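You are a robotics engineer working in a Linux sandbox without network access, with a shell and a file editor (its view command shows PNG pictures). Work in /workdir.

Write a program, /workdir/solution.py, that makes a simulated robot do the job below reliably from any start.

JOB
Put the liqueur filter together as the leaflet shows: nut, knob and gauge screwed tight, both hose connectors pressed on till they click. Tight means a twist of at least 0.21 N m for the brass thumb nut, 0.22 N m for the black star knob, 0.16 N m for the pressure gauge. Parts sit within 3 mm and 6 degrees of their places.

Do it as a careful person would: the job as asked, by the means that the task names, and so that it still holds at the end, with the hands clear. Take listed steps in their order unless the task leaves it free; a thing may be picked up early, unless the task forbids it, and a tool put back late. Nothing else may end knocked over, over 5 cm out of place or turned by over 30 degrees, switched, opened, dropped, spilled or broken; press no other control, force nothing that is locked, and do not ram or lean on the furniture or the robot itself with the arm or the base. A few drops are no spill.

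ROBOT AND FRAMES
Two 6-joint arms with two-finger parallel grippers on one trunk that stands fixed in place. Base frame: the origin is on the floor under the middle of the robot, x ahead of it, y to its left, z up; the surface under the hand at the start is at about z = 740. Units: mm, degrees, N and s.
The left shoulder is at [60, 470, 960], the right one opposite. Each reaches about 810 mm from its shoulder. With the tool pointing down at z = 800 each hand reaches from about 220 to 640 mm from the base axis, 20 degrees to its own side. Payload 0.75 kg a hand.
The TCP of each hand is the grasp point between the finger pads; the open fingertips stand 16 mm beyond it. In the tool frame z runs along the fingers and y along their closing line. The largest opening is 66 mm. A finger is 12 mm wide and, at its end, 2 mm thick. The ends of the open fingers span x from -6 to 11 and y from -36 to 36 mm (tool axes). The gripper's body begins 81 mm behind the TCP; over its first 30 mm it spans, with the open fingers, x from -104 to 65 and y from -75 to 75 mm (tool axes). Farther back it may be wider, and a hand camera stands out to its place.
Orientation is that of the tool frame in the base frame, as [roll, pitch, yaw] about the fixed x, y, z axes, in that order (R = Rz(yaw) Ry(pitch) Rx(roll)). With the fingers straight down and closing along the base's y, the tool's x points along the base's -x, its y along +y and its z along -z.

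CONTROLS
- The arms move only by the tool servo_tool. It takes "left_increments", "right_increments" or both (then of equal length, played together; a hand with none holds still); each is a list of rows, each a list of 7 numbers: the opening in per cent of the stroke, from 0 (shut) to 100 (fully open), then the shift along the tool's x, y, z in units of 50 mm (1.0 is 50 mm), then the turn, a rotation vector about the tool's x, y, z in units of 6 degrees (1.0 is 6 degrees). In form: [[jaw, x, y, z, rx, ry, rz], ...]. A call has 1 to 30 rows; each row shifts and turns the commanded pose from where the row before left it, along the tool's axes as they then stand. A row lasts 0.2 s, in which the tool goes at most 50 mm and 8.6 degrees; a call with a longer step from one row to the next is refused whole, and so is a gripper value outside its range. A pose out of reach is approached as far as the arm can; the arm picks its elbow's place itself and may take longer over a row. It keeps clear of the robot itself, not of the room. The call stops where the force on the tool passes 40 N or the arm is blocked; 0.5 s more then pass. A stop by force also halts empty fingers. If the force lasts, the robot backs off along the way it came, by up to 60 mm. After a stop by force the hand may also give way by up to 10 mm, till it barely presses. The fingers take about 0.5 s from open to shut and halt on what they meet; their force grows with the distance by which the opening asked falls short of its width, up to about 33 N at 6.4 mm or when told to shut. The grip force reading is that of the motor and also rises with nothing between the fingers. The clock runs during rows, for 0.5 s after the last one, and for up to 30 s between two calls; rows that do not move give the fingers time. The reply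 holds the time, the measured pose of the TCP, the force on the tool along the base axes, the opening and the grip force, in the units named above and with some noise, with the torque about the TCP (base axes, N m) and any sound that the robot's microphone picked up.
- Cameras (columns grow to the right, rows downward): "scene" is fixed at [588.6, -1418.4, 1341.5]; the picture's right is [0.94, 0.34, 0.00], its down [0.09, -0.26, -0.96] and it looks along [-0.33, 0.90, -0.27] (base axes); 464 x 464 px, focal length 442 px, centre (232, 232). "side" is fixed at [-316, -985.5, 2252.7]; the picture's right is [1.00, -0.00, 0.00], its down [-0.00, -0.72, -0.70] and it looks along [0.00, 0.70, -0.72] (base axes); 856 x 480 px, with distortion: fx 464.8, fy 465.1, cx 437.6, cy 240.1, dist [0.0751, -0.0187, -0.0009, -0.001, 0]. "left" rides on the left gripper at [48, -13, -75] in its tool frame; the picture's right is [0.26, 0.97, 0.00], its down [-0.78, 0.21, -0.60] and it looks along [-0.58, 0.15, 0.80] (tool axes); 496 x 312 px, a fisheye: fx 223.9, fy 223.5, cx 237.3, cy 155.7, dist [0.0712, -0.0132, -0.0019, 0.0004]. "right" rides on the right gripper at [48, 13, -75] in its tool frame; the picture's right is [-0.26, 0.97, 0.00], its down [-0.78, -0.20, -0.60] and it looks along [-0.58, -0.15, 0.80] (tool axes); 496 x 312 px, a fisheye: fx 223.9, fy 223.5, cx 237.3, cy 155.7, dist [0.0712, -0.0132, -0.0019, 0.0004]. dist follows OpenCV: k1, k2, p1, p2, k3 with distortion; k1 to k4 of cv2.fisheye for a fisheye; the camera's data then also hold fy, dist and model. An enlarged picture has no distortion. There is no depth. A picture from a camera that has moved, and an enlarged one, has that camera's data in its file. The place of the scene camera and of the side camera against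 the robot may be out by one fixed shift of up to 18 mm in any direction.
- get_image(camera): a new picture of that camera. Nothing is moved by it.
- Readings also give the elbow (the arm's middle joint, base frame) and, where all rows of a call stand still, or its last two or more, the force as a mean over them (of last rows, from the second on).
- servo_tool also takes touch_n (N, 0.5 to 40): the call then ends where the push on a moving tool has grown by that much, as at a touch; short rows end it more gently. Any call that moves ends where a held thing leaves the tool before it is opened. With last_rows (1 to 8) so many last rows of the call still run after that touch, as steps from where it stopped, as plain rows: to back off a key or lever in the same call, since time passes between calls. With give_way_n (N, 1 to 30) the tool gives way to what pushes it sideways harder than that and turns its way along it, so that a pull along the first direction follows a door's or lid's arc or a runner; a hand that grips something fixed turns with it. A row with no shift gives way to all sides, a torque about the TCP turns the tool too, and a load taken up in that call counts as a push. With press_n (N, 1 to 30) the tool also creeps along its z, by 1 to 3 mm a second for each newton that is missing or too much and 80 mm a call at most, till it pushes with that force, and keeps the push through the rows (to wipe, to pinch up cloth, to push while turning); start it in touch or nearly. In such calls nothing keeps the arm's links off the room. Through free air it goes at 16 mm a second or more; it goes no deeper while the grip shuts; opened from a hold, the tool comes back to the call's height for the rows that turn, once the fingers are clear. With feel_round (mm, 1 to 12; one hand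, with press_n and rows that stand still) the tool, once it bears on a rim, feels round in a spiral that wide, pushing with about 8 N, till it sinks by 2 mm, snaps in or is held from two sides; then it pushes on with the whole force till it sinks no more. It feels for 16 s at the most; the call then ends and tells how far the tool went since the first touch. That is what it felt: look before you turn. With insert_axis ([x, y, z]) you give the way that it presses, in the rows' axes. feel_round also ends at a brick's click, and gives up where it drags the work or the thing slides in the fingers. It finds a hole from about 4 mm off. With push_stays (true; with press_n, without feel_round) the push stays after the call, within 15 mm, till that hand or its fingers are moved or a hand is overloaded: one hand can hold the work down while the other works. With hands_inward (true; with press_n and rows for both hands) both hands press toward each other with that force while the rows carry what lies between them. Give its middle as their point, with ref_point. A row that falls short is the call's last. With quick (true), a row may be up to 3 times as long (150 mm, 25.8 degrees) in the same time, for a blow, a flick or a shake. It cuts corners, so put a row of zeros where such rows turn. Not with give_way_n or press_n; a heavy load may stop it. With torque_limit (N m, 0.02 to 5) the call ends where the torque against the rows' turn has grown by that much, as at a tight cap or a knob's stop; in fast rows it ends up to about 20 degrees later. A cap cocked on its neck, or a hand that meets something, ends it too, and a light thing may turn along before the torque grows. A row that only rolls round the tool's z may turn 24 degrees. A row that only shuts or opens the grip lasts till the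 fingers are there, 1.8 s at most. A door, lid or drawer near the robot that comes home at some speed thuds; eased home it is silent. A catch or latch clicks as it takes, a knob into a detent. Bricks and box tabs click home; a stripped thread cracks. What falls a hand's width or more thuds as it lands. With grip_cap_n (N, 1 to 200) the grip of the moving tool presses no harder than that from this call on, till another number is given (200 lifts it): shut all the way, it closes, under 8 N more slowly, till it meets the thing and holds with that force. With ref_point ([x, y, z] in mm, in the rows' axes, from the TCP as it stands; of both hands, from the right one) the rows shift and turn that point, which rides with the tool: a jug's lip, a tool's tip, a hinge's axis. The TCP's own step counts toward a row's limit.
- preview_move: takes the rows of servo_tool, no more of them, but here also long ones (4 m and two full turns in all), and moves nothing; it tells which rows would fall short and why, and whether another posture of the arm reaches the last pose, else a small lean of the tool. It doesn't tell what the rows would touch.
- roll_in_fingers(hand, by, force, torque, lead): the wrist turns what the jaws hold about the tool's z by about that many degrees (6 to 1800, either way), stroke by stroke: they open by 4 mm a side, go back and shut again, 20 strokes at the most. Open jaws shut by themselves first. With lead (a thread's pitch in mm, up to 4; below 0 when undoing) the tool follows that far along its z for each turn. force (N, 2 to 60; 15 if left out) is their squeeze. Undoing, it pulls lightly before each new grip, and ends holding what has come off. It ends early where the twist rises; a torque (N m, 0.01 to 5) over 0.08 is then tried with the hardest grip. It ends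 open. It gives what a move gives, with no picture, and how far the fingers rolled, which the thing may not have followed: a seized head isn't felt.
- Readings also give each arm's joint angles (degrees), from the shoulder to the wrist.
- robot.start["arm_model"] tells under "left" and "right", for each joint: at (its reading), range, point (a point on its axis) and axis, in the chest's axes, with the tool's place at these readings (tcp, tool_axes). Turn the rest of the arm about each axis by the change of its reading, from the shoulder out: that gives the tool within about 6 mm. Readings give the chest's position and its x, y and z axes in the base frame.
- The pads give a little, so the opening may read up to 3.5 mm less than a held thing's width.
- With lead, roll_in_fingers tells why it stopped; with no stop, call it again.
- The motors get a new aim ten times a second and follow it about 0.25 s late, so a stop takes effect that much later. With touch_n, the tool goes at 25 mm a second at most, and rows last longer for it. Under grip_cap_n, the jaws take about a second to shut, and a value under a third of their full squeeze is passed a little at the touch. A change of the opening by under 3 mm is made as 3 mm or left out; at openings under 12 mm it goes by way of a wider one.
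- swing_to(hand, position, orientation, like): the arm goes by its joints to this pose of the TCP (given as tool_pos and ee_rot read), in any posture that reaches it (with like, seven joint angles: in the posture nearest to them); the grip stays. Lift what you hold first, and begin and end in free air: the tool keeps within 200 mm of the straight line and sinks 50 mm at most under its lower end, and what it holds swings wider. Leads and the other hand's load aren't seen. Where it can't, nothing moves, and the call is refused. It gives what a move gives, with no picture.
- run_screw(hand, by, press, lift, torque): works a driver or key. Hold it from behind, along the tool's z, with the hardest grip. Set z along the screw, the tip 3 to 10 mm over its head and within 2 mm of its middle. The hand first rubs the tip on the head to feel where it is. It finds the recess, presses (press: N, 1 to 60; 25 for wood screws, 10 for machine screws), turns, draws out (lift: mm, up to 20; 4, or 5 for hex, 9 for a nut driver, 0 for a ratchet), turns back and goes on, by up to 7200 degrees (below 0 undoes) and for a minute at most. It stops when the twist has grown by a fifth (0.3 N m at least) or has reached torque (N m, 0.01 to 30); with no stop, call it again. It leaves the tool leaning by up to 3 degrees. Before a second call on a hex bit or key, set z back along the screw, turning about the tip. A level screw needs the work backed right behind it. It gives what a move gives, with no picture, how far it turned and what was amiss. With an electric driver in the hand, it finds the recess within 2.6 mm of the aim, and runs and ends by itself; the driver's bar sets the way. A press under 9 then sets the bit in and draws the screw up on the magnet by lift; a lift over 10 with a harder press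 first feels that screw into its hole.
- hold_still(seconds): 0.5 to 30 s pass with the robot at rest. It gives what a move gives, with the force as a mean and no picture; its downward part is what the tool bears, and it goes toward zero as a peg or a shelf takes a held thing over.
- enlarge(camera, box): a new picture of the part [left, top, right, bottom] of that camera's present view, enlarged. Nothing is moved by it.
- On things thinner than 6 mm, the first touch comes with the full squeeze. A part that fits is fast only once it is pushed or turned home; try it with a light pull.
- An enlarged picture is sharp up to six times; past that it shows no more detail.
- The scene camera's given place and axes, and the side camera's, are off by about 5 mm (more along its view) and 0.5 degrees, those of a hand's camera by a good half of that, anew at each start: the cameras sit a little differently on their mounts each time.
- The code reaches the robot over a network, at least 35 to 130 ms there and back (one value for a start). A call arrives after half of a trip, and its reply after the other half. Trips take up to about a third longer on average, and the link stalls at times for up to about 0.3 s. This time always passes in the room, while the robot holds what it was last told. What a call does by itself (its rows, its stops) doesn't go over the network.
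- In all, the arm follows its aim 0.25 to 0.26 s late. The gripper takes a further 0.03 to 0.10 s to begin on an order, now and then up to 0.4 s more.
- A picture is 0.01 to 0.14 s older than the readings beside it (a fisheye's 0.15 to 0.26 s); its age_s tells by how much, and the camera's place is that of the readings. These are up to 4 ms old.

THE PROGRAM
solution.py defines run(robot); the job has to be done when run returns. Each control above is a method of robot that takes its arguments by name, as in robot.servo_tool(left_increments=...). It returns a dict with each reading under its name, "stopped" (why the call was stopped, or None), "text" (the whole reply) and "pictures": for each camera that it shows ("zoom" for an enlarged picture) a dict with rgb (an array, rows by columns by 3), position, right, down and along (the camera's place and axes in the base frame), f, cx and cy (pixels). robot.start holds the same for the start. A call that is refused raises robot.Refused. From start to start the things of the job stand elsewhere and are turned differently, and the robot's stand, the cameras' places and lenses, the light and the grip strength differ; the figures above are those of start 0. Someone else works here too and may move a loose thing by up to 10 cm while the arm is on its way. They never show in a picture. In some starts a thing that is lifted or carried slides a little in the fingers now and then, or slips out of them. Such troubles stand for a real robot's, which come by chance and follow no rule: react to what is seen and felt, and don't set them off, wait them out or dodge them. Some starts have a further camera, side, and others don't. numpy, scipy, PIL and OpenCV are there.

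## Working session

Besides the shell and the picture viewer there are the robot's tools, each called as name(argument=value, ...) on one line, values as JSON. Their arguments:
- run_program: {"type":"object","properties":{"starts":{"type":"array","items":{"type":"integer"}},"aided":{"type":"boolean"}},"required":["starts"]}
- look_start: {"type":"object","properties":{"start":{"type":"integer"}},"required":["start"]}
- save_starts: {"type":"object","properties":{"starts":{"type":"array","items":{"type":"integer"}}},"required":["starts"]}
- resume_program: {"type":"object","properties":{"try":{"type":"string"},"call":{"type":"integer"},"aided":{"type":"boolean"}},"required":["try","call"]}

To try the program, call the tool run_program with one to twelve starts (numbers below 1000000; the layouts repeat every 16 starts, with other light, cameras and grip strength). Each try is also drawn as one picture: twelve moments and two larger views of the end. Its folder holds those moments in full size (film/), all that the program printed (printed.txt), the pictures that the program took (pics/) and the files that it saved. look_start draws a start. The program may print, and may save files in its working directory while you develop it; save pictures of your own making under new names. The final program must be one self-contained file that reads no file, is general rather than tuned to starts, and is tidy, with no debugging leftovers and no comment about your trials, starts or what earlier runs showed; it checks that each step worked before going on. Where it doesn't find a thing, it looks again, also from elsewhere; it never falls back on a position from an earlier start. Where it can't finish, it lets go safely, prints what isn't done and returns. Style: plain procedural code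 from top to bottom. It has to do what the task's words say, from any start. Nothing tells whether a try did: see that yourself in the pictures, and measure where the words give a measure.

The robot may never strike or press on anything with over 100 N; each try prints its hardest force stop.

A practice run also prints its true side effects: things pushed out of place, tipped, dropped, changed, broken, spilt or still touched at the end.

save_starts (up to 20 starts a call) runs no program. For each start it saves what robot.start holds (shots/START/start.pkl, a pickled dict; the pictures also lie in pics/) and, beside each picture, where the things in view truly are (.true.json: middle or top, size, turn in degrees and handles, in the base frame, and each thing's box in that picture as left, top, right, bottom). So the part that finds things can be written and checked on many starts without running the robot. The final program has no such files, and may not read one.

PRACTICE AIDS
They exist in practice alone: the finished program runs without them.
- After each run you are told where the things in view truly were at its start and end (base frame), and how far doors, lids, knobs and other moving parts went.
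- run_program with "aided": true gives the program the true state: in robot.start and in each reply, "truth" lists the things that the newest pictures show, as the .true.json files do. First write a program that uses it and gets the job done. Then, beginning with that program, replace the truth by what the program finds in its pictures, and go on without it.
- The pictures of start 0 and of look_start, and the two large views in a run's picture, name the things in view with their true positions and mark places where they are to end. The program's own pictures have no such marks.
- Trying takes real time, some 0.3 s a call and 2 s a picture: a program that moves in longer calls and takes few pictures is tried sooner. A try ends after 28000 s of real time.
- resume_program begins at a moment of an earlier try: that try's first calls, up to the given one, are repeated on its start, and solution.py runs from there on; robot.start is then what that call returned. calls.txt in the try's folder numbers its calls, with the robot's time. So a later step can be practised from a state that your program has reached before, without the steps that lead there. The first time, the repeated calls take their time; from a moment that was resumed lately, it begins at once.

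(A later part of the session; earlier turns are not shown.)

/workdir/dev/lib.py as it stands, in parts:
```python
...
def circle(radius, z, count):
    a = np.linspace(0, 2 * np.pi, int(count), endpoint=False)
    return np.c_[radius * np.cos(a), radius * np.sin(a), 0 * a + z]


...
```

```bash
cd /workdir; cat dev/src/s7_find.py dev/src/s8_carry.py
```

```text
# ---------------------------------------------------------------- finding things

# Middle and spread of log(red / green) and log(green / blue), then the range of log(green).
COLOURS = {"sky": (-0.61, -0.47, 0.2, 0.12, 3.5, 6), "blue": (-0.6, -0.75, 0.3, 0.22, 2.5, 6), "red": (1.1, 0.05, 0.35, 0.12, 2.5, 6),
           "coral": (0.8, 0.21, 0.22, 0.1, 3, 6), "brown": (0.315, 0.35, 0.035, 0.06, 3.5, 4.9), "yellow": (0.14, 0.64, 0.06, 0.1, 4, 6),
           "brass": (0.22, 0.9, 0.12, 0.2, 3.3, 6), "white": (0.01, 0.015, 0.055, 0.07, 4.85, 6), "steel": (0.01, 0, 0.07, 0.1, 4, 6),
           "black": (0, -0.03, 0.12, 0.15, 0, 4.35), "glass": (0, 0.13, 0.06, 0.08, 3.8, 5.1),
           "board": (0.12, 0.26, 0.045, 0.07, 4.4, 6), "table": (0.23, 0.35, 0.055, 0.08, 3.8, 6)}
CELL = 4.0
GRID = np.stack(np.meshgrid(np.arange(170, 780, CELL), np.arange(-680, 680, CELL), TABLE, indexing="ij"), -1)[:, :, 0]


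def likeness(tone, colour):
    u, v, u_spread, v_spread, dark, bright = np.float32(colour).T
    lit = np.clip(1 + np.minimum(tone[..., 2] - dark, bright - tone[..., 2]) / 0.2, 0, 1)
    return lit * np.exp(-0.5 * (((tone[..., 0] - u) / u_spread) ** 2 + ((tone[..., 1] - v) / v_spread) ** 2))


def tones_at(pic, points):
    """The colours that a picture shows at some points, and whether it shows them at all."""
    if pic.tone is None:
        r, g, b = np.log(cv2.GaussianBlur(pic.rgb.astype(np.float32), (0, 0), 0.9) / pic.arm.tint + 6).transpose(2, 0, 1)
        pic.tone = np.dstack([r - g, g - b, g])
    uv = pixels(pic, points)
    seen = in_sight(pic, uv)
    at = np.where(seen[..., None], uv, 0).astype(int)
    return pic.tone[at[..., 1], at[..., 0]], seen


def colour_map(pics, colours, height):
    """How much of the colours the pictures show over each cell of the table, and how well they see the cell."""
    total, weights, points = 0, 0, GRID + height * UP
    for pic in pics:
        tone, seen = tones_at(pic, points)
        weight = seen * unit(pic.T[:3, 3] - points)[..., 2] ** 5
        total, weights = total + weight * sum(likeness(tone, COLOURS[colour]) for colour in colours), weights + weight
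    return np.float32(total / (weights + 0.02)), weights


def colour_fit(pics, part, poses):
    """For each pose: how far the part's colours show where they should, less how far they show beside it."""
    z, r, slant, names = zip(*part.kind.skin)
    points = np.vstack([circle(radius, level, 12) @ about_z(11 * k) for k, (level, radius) in enumerate(zip(z, r))])
    slant = np.radians(np.repeat(slant, 12))[:, None]
    normals = unit(points * [1, 1, 0]) * np.cos(slant) + UP * np.sin(slant)
    names, which = np.unique(np.repeat([name or part.colour for name in names], 12), return_inverse=True)
    wall = slant[:, 0] == 0
    points, normals, which = (np.concatenate([a, a[wall] + b]) for a, b in ((points, 4 * normals[wall]), (normals, 0), (which, 0)))
    on = np.arange(len(points)) < len(wall)
    groups = np.float32(np.c_[(which[:, None] == np.arange(len(names))) & on[:, None], ~on])
    world, matches, weights = carry(poses, points), 0, 0
    for pic in pics:
        facing = (unit(carry(inverse(poses), pic.T[:3, 3])[:, None] - points) * normals).sum(-1)
        tone, seen = tones_at(pic, world)
        weight = seen * np.where(on, np.clip(2.5 * facing - 0.2, 0, 1), abs(facing) < 0.4)
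        matches = matches + (weight * likeness(tone, np.array([COLOURS[name] for name in names])[which])) @ groups
        weights = weights + weight @ groups
    share, say = matches / (weights + 1), np.sqrt(weights[:, :-1])
    return (share[:, :-1] * say).sum(1) / (say.sum(1) + 0.2) - 0.6 * share[:, -1]


def rested(part, poses):
    """The poses, raised or lowered till the part touches the table, a board or the base."""
    points = carry(poses, np.vstack([circle(r, z, 12) for z0, z1, r in part.kind.bulk for z in (z0, z1)]))
    floor = np.full(points.shape[:-1], TABLE)
    for T, half_x, half_y, top in flat_blocks():
        local = abs(carry(inverse(T), points))
        floor[(local[..., 0] < half_x - 2) & (local[..., 1] < half_y - 2)] = TABLE + top
    return shifted(poses, (floor - points[..., 2]).max(-1)[:, None] * UP)


def middle_of(part, T=None):
    return carry(part.T if T is None else T, [0, 0, part.kind.bulk[-1][1] / 2])


def best_views(pics, part, T, count):
    points = carry(T, surface(part.kind.bulk))
    worth = [in_sight(pic, pixels(pic, points)).mean() ** 2 * unit(pic.T[:3, 3] - points.mean(0))[2] ** 3 for pic in pics]
    return [pics[k] for k in np.argsort(worth)[::-1][:count] if worth[k] > max(0.03, 0.2 * max(worth))]


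def off_the_edge(point):
    """The heading that leads away from the nearest edge of a board or of the base."""
    edges = [(abs(outside(*over)), bearing(T[:3, k] * np.sign(local[k])))
             for T, *half, _ in flat_blocks() for local in [carry(inverse(T), point)]
             for over in [abs(local[:2]) - half] for k in [over.argmax()]]
    return min(edges)[1]


def poses_at(pics, part, seed, anchor):
    """For each way of resting, the pose near a seed that suits the colours in the pictures best."""
    draw, edge = np.random.default_rng(0), off_the_edge(seed)
    ways = [(0, 0, 0, 0), (7, 20, edge, 0.1), (20, 35, edge, 0.1), (7, 35, 0, 1), (84, 96, 0, 1), (84, 96, 180, 1), (180, 180, 0, 0)]
    low, high, heading, freedom = np.array(ways, float).T[:, :, None]
    best, each = np.c_[np.tile(seed[:2], (len(ways), 1)), heading, (low + high) / 2], np.arange(len(ways))
    for spread, count in (((4, 4, 60, 8), 50), ((4, 4, 25, 6), 30), ((3, 3, 12, 5), 25), ((2, 2, 8, 4), 25), ((1, 1, 4, 3), 25)):
        x, y, way, tilt = (draw.normal(0, spread, (count, 4)) * (np.arange(count) > 0)[:, None]).T
        trials = np.stack([best[:, :1] + x, best[:, 1:2] + y, best[:, 2:3] + freedom * way, np.clip(best[:, 3:] + tilt, low, high)], -1)
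        R = (about_z(trials[..., 2]) @ about_y(trials[..., 3])).reshape(-1, 3, 3)
        poses = rested(part, pose(R, trials[..., :3].reshape(-1, 3) - anchor * R[..., 2]))
        scores = (colour_fit(pics, part, poses) * steadiness(part, poses)).reshape(len(ways), -1)
        best, poses = trials[each, scores.argmax(1)], poses[count * each + scores.argmax(1)]
    return poses[scores.max(1) > max(0.12, 0.55 * scores.max())]


def steadiness(part, poses):
    """Less than one for poses from which a part would drop flat."""
    centre = upright([0, 0, part.kind.bulk[-1][1] / 2])
    tilt = np.degrees(np.arccos(np.clip(poses[:, 2, 2], -1, 1)))
    level = pose(about_z(bearing(poses[:, :3, 2])) @ about_y(90 * np.round(tilt / 90)), (poses @ centre)[:, :3, 3]) @ inverse(centre)
    above = (rested(part, poses) @ centre)[:, 2, 3] - (rested(part, level) @ centre)[:, 2, 3]
    on_edge = part.kind.two_sided * (abs(tilt - 90) < 45)
    return np.interp(above, [1.5, 4], [1, 0.65]) * (1 - 0.4 * on_edge)


def end_for_end(part, T):
    return T @ pose(about_y(180), [0, 0, part.kind.bulk[-1][1]])


def fit_part(pics, part, T, spans, doubt):
    """Fits a part to edges; its merit also takes in the colours."""
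    spins = (0, 20, 40) if part.kind is KNOB else (0,)
    seen = max((fit(pics, part.kind.shape, T @ pose(about_z(spin), 0), spans, doubt) for spin in spins), key=lambda seen: seen.score)
    seen.colour = float(colour_fit(pics, part, seen.T[None])[0])
    seen.merit = seen.score * np.sqrt(max(seen.colour, 0)) * min(1, seen.count / (0.9 * len(part.kind.shape.points) + 20))
    return seen


def best_rest(pics, part, starts):
    """The best fit from several starting poses and from others close to the most promising of them."""
    def attempt(T):
        T = end_for_end(part, T) if part.kind.two_sided and T[2, 2] < 0 else T
        level = abs(T[2, 2]) > 0.9999
        seen = fit_part(pics, part, T, (4, 3, 2, 1.5), (*[0.5 if level else 4] * 2, 8, 5, 5, 2 if len(pics) > 1 else 0.15 if level else 0.4))
        seen.start, seen.merit = T, seen.merit * steadiness(part, seen.T[None])[0]
        return seen

    draw, height = np.random.default_rng(0), part.kind.bulk[-1][1]
    fits = sorted(map(attempt, starts), key=lambda seen: -seen.merit)[:4]
    for k, seen in enumerate(fits):
        for n in range(9 if 0.08 < fits[0].merit < 2.5 * seen.merit else 0):
            T, centre = fits[k].T, middle_of(part, fits[k].T)
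            if abs(seen.start[2, 2]) > 0.9999:
                T = turned(T, swing(T[:3, 2], seen.start[:3, 2]), centre)
            elif abs(T[2, 2]) > 0.5:
                T = turned(T, from_rotvec(draw.normal(0, 8, 3)), centre)
            else:
                T = (end_for_end(part, T) if n % 3 == 0 else T) @ upright(draw.normal(0, 0.08 * height) * UP)
            T = rested(part, shifted(T, draw.normal(0, 2.5, 3))[None])[0]
            fits[k] = max(fits[k], attempt(T), key=lambda seen: seen.merit)
            if fits[k].score > 0.6:
                break
    return max(fits, key=lambda seen: seen.merit)


def search(pics, part, near=None, seeds=4):
    """The places on the table where the pictures show such a part, the best first."""
    found, far = [], CELL * length(np.indices((41, 41)).T - 20.0)
    wood, weights = colour_map(pics, ["table", "board"], 4)
    shown = np.float32(weights > 0.02)
    for colour, height, radius, anchor in part.kind.signs:
        share, _ = colour_map(pics, [colour or part.colour], height)
        inside, beside = far < radius + 1, (far > radius + 4) & (far < radius + 16)
        ring = np.float32((far > radius + 12) & (far < radius + 45))
        on_table = np.clip((cv2.filter2D(shown * (wood > 0.2), -1, ring) + 20) / (cv2.filter2D(shown, -1, ring) + 30) / 0.6, 0, 1)
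        on_table *= np.where(GRID[..., 0] > S.back - 14, 0.6, 1)
        response = cv2.filter2D(share, -1, inside / inside.sum() - beside / beside.sum()) * on_table
        if near is not None:
            response *= length(GRID[..., :2] - near[:2]) < 150
        for _ in range(seeds):
            cell = np.unravel_index(response.argmax(), response.shape)
            if response[cell] < 0.08:
                break
            response *= length(GRID - GRID[cell]) > radius + 12
            views = best_views(pics, part, upright(GRID[cell] + (height - anchor) * UP), 3)
            starts = poses_at(views, part, GRID[cell], anchor) if views else []
            if len(starts):
                seen = best_rest(views, part, starts)
                seen.merit *= on_table[cell]
                found.append(seen)
    return sorted(found, key=lambda seen: -seen.merit)


def cover(pics, points):
    """Blots a known thing out of the pictures."""
    for pic in pics:
        local = carry(inverse(pic.T), points)
        if local[:, 2].min() > 10:
            hull = cv2.convexHull(np.clip(project(pic, local), -3000, 3000).astype(np.int32))
            pic.covered = cv2.fillConvexPoly(pic.covered.astype(np.uint8), hull, 1) > 0


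def cover_part(pics, part, T):
    for section in part.kind.bulk:
        cover(pics, carry(T, surface([section])))


def cover_known(pics, without=None):
    cover(pics, carry(S.base, surface([(PLATE, ROD_TOP, 6)])))
    cover(pics, carry(S.base, circle(23, BOSS, 16)))
    for x, y in NIPPLE.values():
        cover(pics, carry(S.base, circle(16, PLATE, 16) + [x, y, 0]))
    for part in S.parts:
        if part is not without and part.T is not None:
            cover_part(pics, part, part.T)


def find_boards(pics):
    """The two boards, by their paler wood and then by their edges."""
    S.boards = []
    pale = colour_map(pics, ["board"], BOARD)[0] - colour_map(pics, ["table"], BOARD)[0]
    for (half_x, half_y), pegs in BOARDS:
        best, offsets = None, CELL * (np.indices((91, 91)).transpose(1, 2, 0) - 45.0)
        for yaw in range(-88, 90, 4):
            local = abs(offsets @ about_z(yaw)[:2, :2])
            kernel = (local[..., 0] < half_x) & (local[..., 1] < half_y)
            response = cv2.filter2D(pale, -1, kernel / kernel.sum(), borderType=cv2.BORDER_CONSTANT)
            if best is None or response.max() > best[0]:
                best = response.max(), pose(about_z(yaw), GRID.reshape(-1, 3)[response.argmax()])
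        if best[0] > 0.15:
            corners = [(x * half_x, y * half_y, BOARD) for x, y in ((-1, -1), (1, -1), (1, 1), (-1, 1))]
            shape = shape_of(lines=[(corners[k - 1], corners[k]) for k in range(4)])
            views = sorted(pics, key=lambda pic: length(pic.T[:3, 3] - best[1][:3, 3]))[:8]
            T = fit(views, shape, best[1], (8, 6, 4, 3, 2), (0.01, 0.01, 4, 8, 8, 0.01)).T
            S.boards.append(Bag(T=T, half=(half_x, half_y), pegs=pegs))
            local = abs(carry(inverse(T), GRID))
            pale[(local[..., 0] < half_x) & (local[..., 1] < half_y)] = -1


def map_table(pics, least):
    """Where the table is bare, and how far back the leaflet and other things of at least that many cells across begin."""
    wood, weights = colour_map(pics, ["table", "board"], 2)
    S.bare = cv2.medianBlur(np.uint8((wood > 0.3) | (weights < 0.02) & (GRID[..., 0] > 330)), 5) > 0
    clutter = cv2.morphologyEx(np.uint8(~S.bare), cv2.MORPH_OPEN, np.ones((least, least), np.uint8))
    clutter[(GRID[..., 0] < 540) | (abs(GRID[..., 1]) > 620)] = 0
    clutter[-8:] = 1
    _, labels = cv2.connectedComponents(clutter)
    near_edge = S.bare[GRID[:, 0, 0] < 400].mean(0) > 0.2
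    back, y = np.where(near_edge, GRID[(labels == labels[-1, 0]).argmax(0), 0, 0], 750), GRID[0, :, 1]
    S.back = (back + abs(y[:, None] - y)).min(1)


def adopt(part, found):
    """Takes the best find that isn't another known part for the part."""
    for seen in found:
        centre = middle_of(part, seen.T)
        if seen.merit > 0.2 and all(length(middle_of(known) - centre) > 18 for known in S.parts if known.T is not None):
            part.T = rested(part, seen.T[None])[0]
            return True
    return False


def spot_parts(pics):
    """Looks for all parts whose places aren't known."""
    cover_known(pics)
    for kind in (BELL, PLUG, RING, KNOB, NUT, DISC, GAUGE):
        for colour in COLOURS:
            missing = [part for part in S.parts if part.kind is kind and part.colour == colour and part.T is None]
            found = search(pics, missing[0], seeds=len(missing) + 3) if missing else []
            for part in missing:
                if adopt(part, found):
                    cover_part(pics, part, part.T)


def overlook():
    """Enlarged pictures of the whole table, from both hands."""
    pics = []
    for arm in S.arms[::-1]:
        take_turn(arm)
        for T in lookouts(arm):
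            travel(arm, T)
            pics += [develop(arm, S.robot.enlarge(camera=arm.name, box=[u, 0, u + 200, 200])["pictures"]["zoom"]) for u in (40, 236)]
    return pics


def survey(pics):
    find_boards(pics)
    map_table(pics, 17)
    spot_parts(pics)
    cover(pics, carry(S.base, [[x, y, z] for x in (-92, 92) for y in (-60, 60) for z in (0, PLATE)]))
    map_table(pics, 5)
# ---------------------------------------------------------------- taking and bringing a part

def body(part, T=None):
    return carry(part.T if T is None else T, surface(part.kind.bulk))


def move_base(T):
    S.base = base_pose(*T[:2, 3], bearing(T[:, 0]))
    for part in S.parts:
        if part.fitted:
            part.T = S.base @ upright(part.at)


def rise(arm, by, pace=25.0):
    """Straight up, or as far up as the arm gets."""
    here = tool(arm)
    for share in (1, 0.75, 0.5, 0.25):
        if slack(joints_for(arm, shifted(here, share * by * UP))) > -2:
            return glide(arm, shifted(here, share * by * UP), pace)


def find_again(part, near):
    """Looks for a part round about a place, and then all over the table."""
    part.T, pics = None, []
    if near is not None:
        marks = np.array([[near[0] + dx, near[1] + dy, TABLE] for dx in (-100, 0, 100) for dy in (-100, 0, 100)])
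        for _ in range(2):
            arm = look_down_on(marks, 230, S.arms, [pic.T[:3, 3] for pic in pics])
            if arm:
                pics.append(closeup(arm, marks, 25))
        cover_known(pics)
    if not (pics and adopt(part, [seen for seen in search(pics, part, near) if seen.merit > 0.28])):
        pics = overlook()
        cover_known(pics)
        if not adopt(part, search(pics, part, seeds=6)):
            raise Trouble("it was not found")


def look_closely(arm, part):
    """The part's pose as the hand sees it from close by, if it is still there."""
    pic = closeup(arm, body(part), 14)
    cover_known([pic], part)
    level = turned(part.T, swing(part.T[:3, 2], UP), middle_of(part))
    seen = best_rest([pic], part, rested(part, (level if angle(part.T[:3, 2], UP) < 4 else part.T)[None]))
    if seen.score < 0.6:
        starts = poses_at([pic], part, middle_of(part), part.kind.bulk[-1][1] / 2)
        rival = best_rest([pic], part, starts) if len(starts) else seen
        seen = rival if rival.merit > 1.2 * seen.merit else seen
    return seen.T if seen.merit > 0.18 else None


def holding(arm, grip):
    return grip.width - 5.5 < arm.width < grip.width + 4.5 and arm.width > 1.2


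def look_in_hand(arm):
    """Measures how the held part sits between the fingers."""
    part = arm.held
    pic = closeup(arm, body(part, tool(arm) @ arm.G), 10)
    pic.T, centre = eye(arm), np.array([2.0, 0, 12])
    starts = [shifted(turned(arm.G, about_y(tip), centre), [x, 0, z]) for tip, x, z in
              ((0, 0, 0), (0, 3, 0), (0, -3, 0), (0, 0, 4), (10, 0, 0), (-10, 0, 0), (22, 0, 0), (-22, 0, 0))]
    best = None
    for k, G in enumerate(starts):
        seen = fit_part([pic], part, G, (3, 2, 1.5, 1, 0.7), (1.0, 5, 1.0, 3, 1.0, 1.5))
        if best is None or seen.merit > best.merit * 1.05:
            best = seen
    if best.merit > 0.1:
        arm.G = best.T
    return best.merit > 0.1


def let_go(arm, width, up):
    arm.held = None
    set_jaw(arm, width + LET_GO)
    rise(arm, up)


def take(part):
    """Picks a part up. Gives the plan for carrying it."""
    shunned = []
    for _ in range(7):
        if part.T is None:
            find_again(part, None)
        plan = plan_carry(part, shunned)
        grip, way, arm, before = plan.grip, plan.ways[0], plan.grip.arm, part.T
        take_turn(arm)
        arm.jaw = way.opening
        travel(arm, backed(way.T, LOOK), rest=3)
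        now = look_closely(arm, part)
        if now is None:
            rise(arm, 70)
            find_again(part, middle_of(part))
            continue
        part.T = now
        if length(middle_of(part) - middle_of(part, before)) > 9 or angle(now[:3, 2], before[:3, 2]) > 9:
            continue
        poses = around(now, grip.G, np.arange(0, 360, 60.0 if part.kind is KNOB else 1.0))
        goal = poses[(poses[:, :3, :3] * way.T[:3, :3]).sum((1, 2)).argmax()]
        goal = shifted(goal, -1.3 * (part.kind in (RING, DISC)) * now[:3, 2])
        glide(arm, backed(goal, 16))
        settle(arm, backed(goal, 16), 0.8)
        glide(arm, goal, 6)
        settle(arm, goal, 0.8, high=1.0)
        set_jaw(arm, 0, 4)
        if holding(arm, grip):
            arm.held, arm.G = part, shifted(inverse(tool(arm)) @ now, 0)
            arm.G[1, 3] = grip.G[1, 3]
            glide(arm, shifted(tool(arm), 12 * UP), 6, free=False)
            rise(arm, 43, 15)
            if holding(arm, grip) and look_in_hand(arm):
                return plan
        arm.held = None
        set_jaw(arm, way.opening)
        glide(arm, backed(goal, LOOK))
        shunned.append((arm.name, grip.lean))
    raise Trouble("it could not be picked up")


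def viewpoint_near(arm, T):
    """A pose like T from which the base shows past the fingers and what they hold."""
    view = photo(arm)
    if arm.held:
        cover_part([view], arm.held, view.tool @ arm.G)
    shifts = np.vstack([circle(far, up, 1 + far / 8) for far in range(0, 200, 28) for up in (0, 30)])
    poses, room = shifted(T, shifts), surroundings(arm.held)
    marks = carry(S.base, [[x, y, PLATE] for x in (-88, -60, 0, 60, 88) for y in (-55, -28, 55)])
    cost = 12 * np.maximum(0.75 - clear_view(arm, poses, marks, view), 0) + length(shifts) / 70 + strain(joints_for(arm, poses))
    cost += 20 * (clearance(arm, room, poses, arm.width, arm.width) < 10)
    if arm.held:
        cost += 20 * (load_clearance(room, arm.held.kind, poses @ arm.G) < 8)
    return poses[cost.argmin()]


def sight_base(arm):
    """The base's pose as the hand sees it from where it is, if it is still there."""
    pic = closeup(arm, carry(S.base, [[x, y, PLATE] for x in (-90, 90) for y in (-58, 58)]))
    for part in S.parts:
        if part.T is not None or part is arm.held:
            cover_part([pic], part, tool(arm) @ arm.G if part is arm.held else part.T)
    shape = base_shape(True, S.stack, S.bell_on)
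    seen = fit([pic], shape, S.base, (5, 3, 2, 1.5, 1, 0.7), (0.3, 0.3, 1.5, 4, 4, 1.0))
    if seen.score < 0.3 or seen.count < 25:
        return None
    move_base(seen.T)
    return seen.T


def lower(arm, goal, touch=4.0, pace=4.0):
    """Goes down to a pose till something is felt. Tells how far short of it the hand stays."""
    for _ in range(3):
        before = tool(arm)[2, 3]
        stopped = glide(arm, goal, pace, free=False, touch_n=touch)
        if not stopped or before - tool(arm)[2, 3] < 1.0:
            break
    return tool(arm)[2, 3] - goal[2, 3]


def put_down(arm, grip, stop):
    part = arm.held
    way = way_to_put(stop, 40, grip, arm.G, surroundings(part))
    if way is None:
        raise Trouble("no way was found to put it down")
    travel(arm, shifted(way.T, 40 * UP))
    glide(arm, shifted(way.T, 8 * UP), 12)
    settle(arm, shifted(way.T, 8 * UP), 1.5)
    lower(arm, shifted(way.T, -2 * UP), 3, 2)
    part.T = stop
    let_go(arm, grip.width, 45)


def hover(arm, grip):
    """Brings the held part over its place. Gives the tool's pose for each height of the part there, and the drop."""
    part = arm.held
    way = way_to_fit(part, grip, arm.G, surroundings(part))
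    if way is None:
        return None
    x, y, z = part.place
    over = shifted(way.T, (part.hover - z - way.drop) * UP)
    travel(arm, viewpoint_near(arm, over), rest=3)
    base = sight_base(arm)
    if base is None:
        raise Trouble("the base is gone")
    travel(arm, over)
    if not holding(arm, grip) or not look_in_hand(arm):
        raise Trouble("it slipped out of the fingers")
    poses = around(base @ upright([x, y, 0]), arm.G, np.arange(0, 360, 1.0))
    level = poses[(poses[:, :3, :3] * way.T[:3, :3]).sum((1, 2)).argmax()]
    return Bag(at=lambda height: shifted(level, height * base[:3, 2]), drop=way.drop, base=base)


def line_up(arm, goal, mouth=0.0, within=0.35):
    """Brings the held part's hole, at that height in the part, truly to where the goal has it."""
    glide(arm, goal, 10)
    settle(arm, goal, within, carry(arm.G, mouth * UP), 2.0, UP)
```

```bash
cd /workdir; cat dev/devhooks.py dev/t_common.py dev/t_a.py dev/t_f.py dev/off.py dev/build.py dev/mk.sh dev/d1.py
```

```text
import pickle, time, os
np.set_printoptions(suppress=True, precision=2, linewidth=200)
def log(*a): print(*a, file=open('log.txt','a'))
def truth(name, reply=None):
    return [t for t in (reply or S.robot.start)['truth'] if t['name'] == name]
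def slim(pic):
    return {k: (v.name if k == 'arm' else v) for k, v in vars(pic).items() if k not in ('soft', 'covered', 'tone')}
class Counted:
    def __init__(s, robot, n=0): s.r, s.n, s.start = robot, n, robot.start
    def __getattr__(s, k):
        f = getattr(s.r, k)
        if k == 'Refused': return f
        def g(*a, **o):
            s.n += 1
            s.last = f(*a, **o)
            return s.last
        return g
def save_state(tag):
    d = {k: v for k, v in vars(S).items() if k not in ('robot', 'last')}
    pickle.dump((d, S.robot.n), open('state_%s.pkl' % tag, 'wb')); log('STATE', tag, 'call', S.robot.n)
def load_state(robot, path):
    d, n = pickle.load(open('/workdir/runs/' + path, 'rb')); vars(S).update(d); S.robot = Counted(robot, n)
    for p, q in zip(S.parts, list_parts()): p.kind, p.place, p.hover = q.kind, q.place, q.hover
KEPT = []
def keep(tag, pic, **more):
    n = len(KEPT); KEPT.append(tag)
    pickle.dump(dict(slim(pic), tag=tag, fix=pic.arm.fix.copy(), mount=pic.arm.mount, truth=S.reply.get('truth'), **more), open('k%03d_%s.pkl' % (n, tag), 'wb'))
    return pic
def say(tag, arm):
    r = S.reply
    log(tag, 'n', S.robot.n, 't', r['t'], 'stop', r['stopped'], 'pos', tool(arm)[:3, 3], 'F', arm.force, 'T', arm.torque, 'w', arm.width, 'g', r[arm.name + '_gripper_force'],
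        {k: v for k, v in r.items() if not k.startswith(('left', 'right', 'chest')) and k not in ('t', 'stopped', 'text', 'pictures', 'truth', 'arm_model')} or '')
def peek(point, half=60, cam='scene'):
    c = S.fixed[cam]; d = np.array(point, float) - c['position']; z = d @ c['along']
    u, v, h = c['cx'] + c['f'] * (d @ c['right']) / z, c['cy'] + c['f'] * (d @ c['down']) / z, max(c['f'] * half / z, 25)
    r = S.robot.enlarge(camera=cam, box=[int(u - h), int(v - h), int(u + h), int(v + h)])
    return r.get('truth')
import sys as _sys
def _chain():
    f=_sys._getframe(2); names=[]
    while f and len(names)<4:
        n=f.f_code.co_name
        if n not in ('follow','w','run','<module>'): names.append(n)
        if n=='run': break
        f=f.f_back
    return '<'.join(names[:3])
def truth_of(part,near):
    c=[t for t in (S.reply.get('truth') or []) if t['name']==part.name]
    return min(c,key=lambda t:length(t['centre']-near)) if c else None
def trace():
    G=globals(); s0=send
    def w(arm,aims,**o):
        r=s0(arm,aims,**o); R=S.reply; T=tool(arm)
        more={k:v for k,v in R.items() if not k.startswith(('left','right','chest')) and k not in ('t','stopped','text','pictures','truth','arm_model')}
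        loc=carry(inverse(S.base),(T@arm.G if arm.held else T)[:3,3]) if S.base is not None else T[:3,3]
        log(f"  {S.robot.n} {R['t']:.0f}s {arm.name[0]} {_chain()} r{len(aims)} {'P' if arm.held else 'T'}{loc.round(1)} F{arm.force.round(0)} Tz{arm.torque@T[:3,2]:.2f} w{arm.width}",(r or '')[:60].replace('stopped in ',''),{k:v for k,v in more.items() if not k.startswith('stopped')} or '')
        return r
    G['send']=w
    c0=closeup
    def c(arm,points,margin=6):
        p=c0(arm,points,margin); S.last=p; S.tr=S.robot.last.get('truth') or []; S.lastn=S.robot.n; return p
    G['closeup']=c
    def wrap_(name,after):
        f0=G[name]
        def w(*a,**k):
            r=f0(*a,**k); after(r,*a); return r
        G[name]=w
    def err(part,T):
        c=[t for t in S.tr if t['name']==part.name]; B=[t for t in S.tr if t['name']=='filter base']
        if not c: return ''
        t=min(c,key=lambda t:length(t['centre']-middle_of(part,T))); out=f"err{(middle_of(part,T)-t['centre']).round(1)} tilt {angle(T[:3,2],UP):.1f}/{t['tilt']}"
        if B: out+=f" true on base {carry(inverse(base_pose(*B[0]['centre'][:2],B[0]['yaw'])),t['centre']).round(1)}"
        return out
    def shot(tag,shape,T):
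        p=S.last; im=np.ascontiguousarray(np.clip(p.rgb*1.2,0,255).astype(np.uint8))
        if T is not None:
            for u in outline(p,shape,T)[1]: cv2.circle(im,(int((u[0]-.5)*16),int((u[1]-.5)*16)),12,(0,255,0),-1,cv2.LINE_AA,4)
        cv2.imwrite('o%04d_%s.jpg'%(S.lastn,tag),im[...,::-1])
        pickle.dump(dict(pic=dict(slim(p),rgb=cv2.imencode('.png',p.rgb)[1]),arm=dict(vars(p.arm),open_view=None,held=p.arm.held and S.parts.index(p.arm.held) if 0 else None),T=T,truth=S.tr,base=S.base,boards=S.boards,stack=S.stack,bell=S.bell_on,
            parts=[q.T for q in S.parts],held=[k for k,q in enumerate(S.parts) if q is p.arm.held]),open('o%04d_%s.p'%(S.lastn,tag),'wb'))
    G['shot']=shot; G['err']=err
    f0=fit_part; best=[0,0,0]
    def fp(*a):
        r=f0(*a)
        if best[2]!=S.robot.n: best[:]=0,0,S.robot.n
        if r.merit>best[0]: best[:2]=r.merit,r.score
        return r
    G['fit_part']=fp; G['BEST']=best
    def a1(r,arm,part): log(f'LOOK {part.name} m{best[0]:.2f} s{best[1]:.2f}', 'GONE' if r is None else f'moved{(middle_of(part,r)-middle_of(part)).round(1)} '+err(part,r)); shot('look',part.kind.shape,r)
    wrap_('look_closely',a1)
    def a2(r,arm): log(f'HAND {r} m{best[0]:.2f} s{best[1]:.2f} G{middle_of(arm.held,arm.G).round(1)} ax{arm.G[:3,2].round(3)}',err(arm.held,tool(arm)@arm.G)); shot('hand',arm.held.kind.shape,arm.G)
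    wrap_('look_in_hand',a2)
    def a3(r,arm):
        B=[t for t in S.tr if t['name']=='filter base']
        log('BASE',None if r is None else (r[:3,3].round(1),round(bearing(r[:,0]),1),r[:2,2].round(3)),B and (B[0]['centre'],B[0]['yaw'])); shot('base',base_shape(True,S.stack,S.bell_on),r)
    wrap_('sight_base',a3)
    def a4(r,part,*a): log(f"PLAN {part.name} {r.grip.arm.name} lean {r.grip.lean} z{r.grip.z} open {r.ways[0].opening} cost {r.cost:.1f} stop {None if r.stop is None else (r.stop[:3,3].round(),r.stop[:3,2].round(1))}")
    wrap_('plan_carry',a4)
JL=[]
def record():
    G=globals(); s0=send
    def w(arm,aims,**o):
        q0,a0=arm.q.copy(),backward(arm,arm.aim); r=s0(arm,aims,**o)
        JL.append(dict(arm=arm.name,q0=q0,a0=a0,aims=backward(arm,np.array(aims)),q=arm.q.copy(),stop=r,held=arm.held and arm.held.kind.name,t=S.reply['t'],F=arm.force,T=arm.torque,o=o,chain=_chain()))
        pickle.dump(JL,open('joints.pkl','wb')); return r
    G['send']=w
def start(robot):
    begin(Counted(robot)); S.fixed={k:{a:b for a,b in v.items() if a!='rgb'} for k,v in robot.start['pictures'].items()}
    S.truth0=robot.start.get('truth')
def ball(p,r): return p+r*np.r_[np.eye(3),-np.eye(3)]
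def where(*names):
    T=peek(S.base[:3,3]+UP*80,110)
    for t in T:
        if any(n in t['name'] for n in names): log('   truth',t['name'],t['centre'],t['yaw'],t['tilt'])
def prepare(robot):
    start(robot); find_base([(430,0),(430,130),(430,-130)]); calibrate(); survey(overlook())
    log('SURVEY',S.reply['t'],[(p.colour,None if p.T is None else tuple(middle_of(p).round().tolist())) for p in S.parts]); save_state('sv'); trace()
def true_on_base(part):
    T=peek(S.base[:3,3]+UP*80,110) or []; B=[t for t in T if t['name']=='filter base']; c=[t for t in T if t['name']==part.name]
    if B and c:
        M=inverse(base_pose(*B[0]['centre'][:2],B[0]['yaw'])); t=min(c,key=lambda t:length(carry(M,t['centre'])-part.place-UP*5))
        log('TRUE',part.name,(carry(M,t['centre'])-UP*part.kind.bulk[-1][1]/2).round(1),'tilt',t['tilt'],'yaw',t['yaw'],'base',B[0]['centre'],B[0]['yaw'])
    else: log('TRUE',part.name,'not seen')
def fetch(part):
    while True:
        plan=take(part); arm=plan.grip.arm
        if plan.stop is None: return plan.grip,hover(arm,plan.grip)
        put_down(arm,plan.grip,plan.stop)
def placed(part,z=None):
    part.fitted=True; part.at=part.place.copy()
    if z is not None: part.at[2]=z
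    move_base(S.base)
def do_washer(part):
    grip,site=fetch(part); arm=grip.arm; z=part.place[2]+site.drop
    if part.kind is RING:
        glide(arm,site.at(z+14),15); line_up(arm,site.at(z+5))
        lower(arm,site.at(z),3,2)
    else:
        line_up(arm,site.at(ROD_TOP+5),within=.8); lower(arm,site.at(SHOULDER+5)); line_up(arm,site.at(SHOULDER+4))
        log('short',lower(arm,site.at(z)))
    true_on_base(part)
    placed(part); let_go(arm,grip.width,part.hover-z); true_on_base(part)
    if part.kind is DISC: S.stack+=10
    p=closeup(arm,body(part),14); shot('after',part.kind.shape,part.T)
def run(robot):
    prepare(robot)
    for part in S.parts[:8]:
      for k in range(3):
        try: do_washer(part); break
        except Trouble as e:
            log('TROUBLE',part.name,e); print('trouble',part.name,e)
            if 'slipped' not in str(e): return
            arm=[a for a in S.arms if a.held][0]; arm.held=None; set_jaw(arm,66); find_again(part,tool(arm)[:3,3])
    save_state('discs'); print('t',S.reply['t'])
def run(robot):
    record(); start(robot); find_base([(430,0),(430,130),(430,-130)]); calibrate()
    arm=S.arms[1]; take_turn(arm)
    for p,lean in (([420,-130,960],0),([330,-380,930],0),([560,-200,940],35)):
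        travel(arm,pose(pointing(20,lean),p),rest=3)
        q=backward(arm,arm.aim)
        for d in [1]*6+[-1]*14+[1]*14:
            q=q+d*np.array([.1,.2,.13,.05,.05,.1]); send(arm,[forward(arm,q)])
        for k in range(3): send(arm,[arm.aim]*10)
        for d in (-1,1,-1,1):
            q=q+d*np.array([1,2,1.3,.5,.5,1]); send(arm,[forward(arm,q)]*3)
import pickle,sys,numpy as np,cv2
import lib
from lib import *
np.set_printoptions(suppress=True,precision=2,linewidth=200)
def restore(arms):
    S.arms=[Bag(**a) for a in arms]; S.stack=0.; S.bell_on=False
def unslim(d):
    p=Bag(**d); p.tone=None; p.arm=[a for a in S.arms if a.name==d['arm']][0]
    p.soft=16*np.sqrt(cv2.GaussianBlur(p.rgb.astype(np.float32),(0,0),0.8)+6); p.covered=finger_mask(p); return p
def big(p,s=2,gain=1): return cv2.resize(np.clip(p.rgb*float(gain),0,255).astype(np.uint8),None,fx=s,fy=s,interpolation=cv2.INTER_CUBIC)
def dots(im,uv,s=2,col=(0,255,0),r=1.):
    for u in np.atleast_2d(uv):
        if abs(u).max()<5000: cv2.circle(im,(int((u[0]*s-.5)*16),int((u[1]*s-.5)*16)),int(r*16),col,-1,cv2.LINE_AA,4)
def show(ims,cols=3,f='/workdir/dev/v.png'):
    H=max(i.shape[0] for i in ims); W=max(i.shape[1] for i in ims); M=np.zeros((H*((len(ims)+cols-1)//cols),W*min(cols,len(ims)),3),np.uint8)
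    for k,i in enumerate(ims): M[H*(k//cols):H*(k//cols)+i.shape[0],W*(k%cols):W*(k%cols)+i.shape[1]]=i
    cv2.imwrite(f,M[...,::-1])
def load_state(path):
    d,n=pickle.load(open('/workdir/runs/'+path,'rb')); vars(S).update(d)
def kept(f):
    d=pickle.load(open(f,'rb')); p=Bag(**d); p.tone=None; a=[a for a in S.arms if a.name==d['arm']][0] if hasattr(S,'arms') else Bag(name=d['arm'],side=1 if d['arm']=='left' else -1,tint=np.ones(3))
    p.arm=Bag(**dict(vars(a),fix=d['fix'],mount=d['mount']))
    lib.touch_up(p) if hasattr(lib,'touch_up') else None
    if not hasattr(p,'soft'): p.soft=16*np.sqrt(cv2.GaussianBlur(p.rgb.astype(np.float32),(0,0),0.8)+6); p.covered=finger_mask(p)
    return p
def load_sv(path):
    D=pickle.load(open(path,'rb')); S.arms=[Bag(**a) for a in D['arms']]; S.stack=0.; S.bell_on=False; S.base=D['base']; S.boards=[]; S.parts=list_parts()
    for a in S.arms:
        if not hasattr(a,'seat'): a.seat=np.zeros(3)
    return D
def crop(p,T,part,size=230,r=42,col=(0,255,0),gain=1.):
    c=middle_of(part,T); r=max(r,part.kind.bulk[-1][1]*.65); uv=pixels(p,c); h=r*p.f/carry(inverse(p.T),c)[2]; s=size/(2*h)
    M=np.array([[s,0,-(uv[0]-h)*s+(s-1)/2],[0,s,-(uv[1]-h)*s+(s-1)/2]]); im=cv2.warpAffine(np.clip(p.rgb*gain,0,255).astype(np.uint8),M,(size,size),flags=cv2.INTER_CUBIC)
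    if col: dots(im,(outline(p,part.kind.shape,T)[1]-uv+h)*s,1,col,.8)
    return im
def true_pose(D,part,k=0):
    B=[t for t in D['truth'].values() if t['name']=='filter base'][0]; M=S.base@inverse(base_pose(*B['centre'][:2],B['yaw']))
    t=[t for t in D['truth'].values() if t['name']==part.name][k]
    return upright(carry(M,t['centre'])-UP*part.kind.bulk[-1][1]/2),t.get('tilt',0)
def load_o(f):
    d=pickle.load(open(f,'rb')); a=Bag(**d['arm']); S.arms=[a]; S.base=d['base']; S.boards=d['boards']; S.stack=d['stack']; S.bell_on=d['bell']; S.parts=list_parts()
    for p,T in zip(S.parts,d['parts']): p.T=T
    p=unslim(dict(d['pic'],rgb=cv2.imdecode(d['pic']['rgb'],1)))
    return p,d
def which(d):
    if d['held']: return S.parts[d['held'][0]]
    return min([p for p in S.parts if p.T is not None],key=lambda p:length(middle_of(p)-middle_of(p,d['T'])))
import glob,sys
src=''.join(open(f).read()+'\n\n' for f in sorted(glob.glob('/workdir/dev/src/s*.py'))).rstrip()+'\n'
if len(sys.argv)>1: src+='\n\n'+open('/workdir/dev/devhooks.py').read()+'\n\n'+open(sys.argv[1]).read()
open('/workdir/solution.py','w').write(src)
open('/workdir/dev/lib.py','w').write(''.join(open(f).read()+'\n\n' for f in sorted(glob.glob('/workdir/dev/src/s*.py'))))
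#!/bin/bash
cd /workdir; cat dev/t_common.py $1 > /tmp/t.py; python3 dev/build.py /tmp/t.py; python3 -m py_compile solution.py
from off import *
import glob,collections
R=collections.defaultdict(list)
for f in sorted(sum([glob.glob(g) for g in sys.argv[1:]],[])):
    p,d=load_o(f)
    if d['T'] is None: continue
    part=which(d); T=d['T']
    if 'hand' in f:
        tt=[t for t in d['truth'] if t['name']==part.name]
        if not tt: continue
        t=min(tt,key=lambda t:length(t['centre']-middle_of(part,p.tool@T))); c=middle_of(part,p.tool@T); cam=(p.tool@eye(p.arm))[:3,3]
        R[part.kind.name,'hand dz','' ].append(c[2]-t['centre'][2]); continue
    if abs(T[2,2])<.999 and abs(T[2,2])>.05: continue
    pts,uv,n=outline(p,part.kind.shape,T); off,tr=nearest_edges(p,uv,n,5.)
    L=carry(inverse(T),pts); rad=unit(L*[1,1,0]); g=((pixels(p,carry(T,L+.1*rad))-uv)*n).sum(1)/.1
    for z,r in {(round(a,1),round(b,1)) for a,b in zip(L[:,2],length(L[:,:2]))}:
        m=(abs(L[:,2]-z)<.06)&(abs(length(L[:,:2])-r)<.06)&(tr>.5)&(abs(g)>1)
        if m.sum()>5: R[part.kind.name,z,r].append(np.median(off[m]/g[m]))
for k in sorted(R,key=str): print(k,len(R[k]),round(np.median(R[k]),2),round(np.std(R[k]),2))
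```

```bash
cd /workdir; cat > dev/e1.py <<'E'
import pickle,numpy as np,matplotlib
matplotlib.use('Agg'); import matplotlib.pyplot as plt
np.set_printoptions(suppress=True,precision=2,linewidth=200)
fig,ax=plt.subplots(6,6,figsize=(20,14))
for c,s in enumerate((32,33)):
    J=pickle.load(open(f'/workdir/runs/019_start{s}/joints.pkl','rb'))
    n=len(J); per=34+3+4+1
    for k in range(3):
        seg=J[n-(3-k)*per:n-(2-k)*per]
        A=np.array([j['aims'][-1] for j in seg]); Q=np.array([j['q'] for j in seg])
        for i in range(6):
            a=ax[i,c*3+k]; a.plot(A[:,i]-A[0,i],Q[:,i]-A[0,i],'.-'); a.plot(0,Q[0,i]-A[0,i],'ro'); a.grid(); a.set_title(f's{s} p{k} q{i+1}',fontsize=8)
plt.tight_layout(); plt.savefig('/workdir/dev/v.png',dpi=70)
E
python3 dev/e1.py
```

```text
Traceback (most recent call last):
  File "/workdir/dev/e1.py", line 1, in <module>
    import pickle,numpy as np,matplotlib
ModuleNotFoundError: No module named 'matplotlib'
```

```bash
cd /workdir; cat > dev/plot.py <<'E'
import numpy as np,cv2
def panel(series,title='',w=260,h=200,eq=False):
    im=np.full((h,w,3),255,np.uint8); X=np.concatenate([np.ravel(s[0]) for s in series]); Y=np.concatenate([np.ravel(s[1]) for s in series])
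    x0,x1,y0,y1=X.min(),X.max()+1e-9,Y.min(),Y.max()+1e-9
    f=lambda x,y:(int(30+(x-x0)/(x1-x0)*(w-36)),int(h-16-(y-y0)/(y1-y0)*(h-32)))
    if y0<0<y1: cv2.line(im,f(x0,0),f(x1,0),(200,200,200))
    if x0<0<x1: cv2.line(im,f(0,y0),f(0,y1),(200,200,200))
    for k,s in enumerate(series):
        col=[(200,0,0),(0,0,220),(0,150,0),(150,0,150),(0,150,150),(100,100,0)][k%6]; P=[f(a,b) for a,b in zip(s[0],s[1])]
        if len(s)<3:
            for a,b in zip(P,P[1:]): cv2.line(im,a,b,col,1,cv2.LINE_AA)
        for a in P: cv2.circle(im,a,1,col,-1)
    t=lambda s,p:cv2.putText(im,s,p,0,.33,(0,0,0),1,cv2.LINE_AA)
    t(title,(60,10)); t('%.2f'%y1,(0,22)); t('%.2f'%y0,(0,h-16)); t('%.2f'%x0,(28,h-3)); t('%.2f'%x1,(w-36,h-3)); return im
def grid(ims,cols):
    while len(ims)%cols: ims.append(0*ims[0])
    cv2.imwrite('/workdir/dev/v.png',np.vstack([np.hstack(ims[k:k+cols]) for k in range(0,len(ims),cols)]))
E
cat > dev/e1.py <<'E'
import pickle,numpy as np
from plot import *
np.set_printoptions(suppress=True,precision=2,linewidth=200)
ims=[[None]*6 for _ in range(6)]
for c,s in enumerate((32,33)):
    J=pickle.load(open(f'/workdir/runs/019_start{s}/joints.pkl','rb'))
    J=[j for j in J]; idx=[k for k,j in enumerate(J) if j['chain'].startswith('travel') and k>len(J)-140]
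    print(idx,len(J))
    per=34+3+4
    st=[k for k in idx if k+1<len(J) and not J[k+1]['chain'].startswith('travel')][-3:]
    for k,a in enumerate(st):
        seg=J[a:a+per+1]
        A=np.array([j['aims'][-1] for j in seg]); Q=np.array([j['q'] for j in seg])
        for i in range(6): ims[i][c*3+k]=panel([(A[:,i]-A[0,i],Q[:,i]-A[0,i])],f's{s} p{k} q{i+1}',250,190)
grid(sum(ims,[]),6)
E
cd dev; python3 e1.py
```

```text
[6, 7, 8, 9, 10, 11, 12, 13, 14, 15, 16, 17, 18, 19, 61, 103] 145
[6, 7, 8, 9, 10, 11, 12, 13, 14, 15, 16, 17, 18, 19, 61, 103] 145
```

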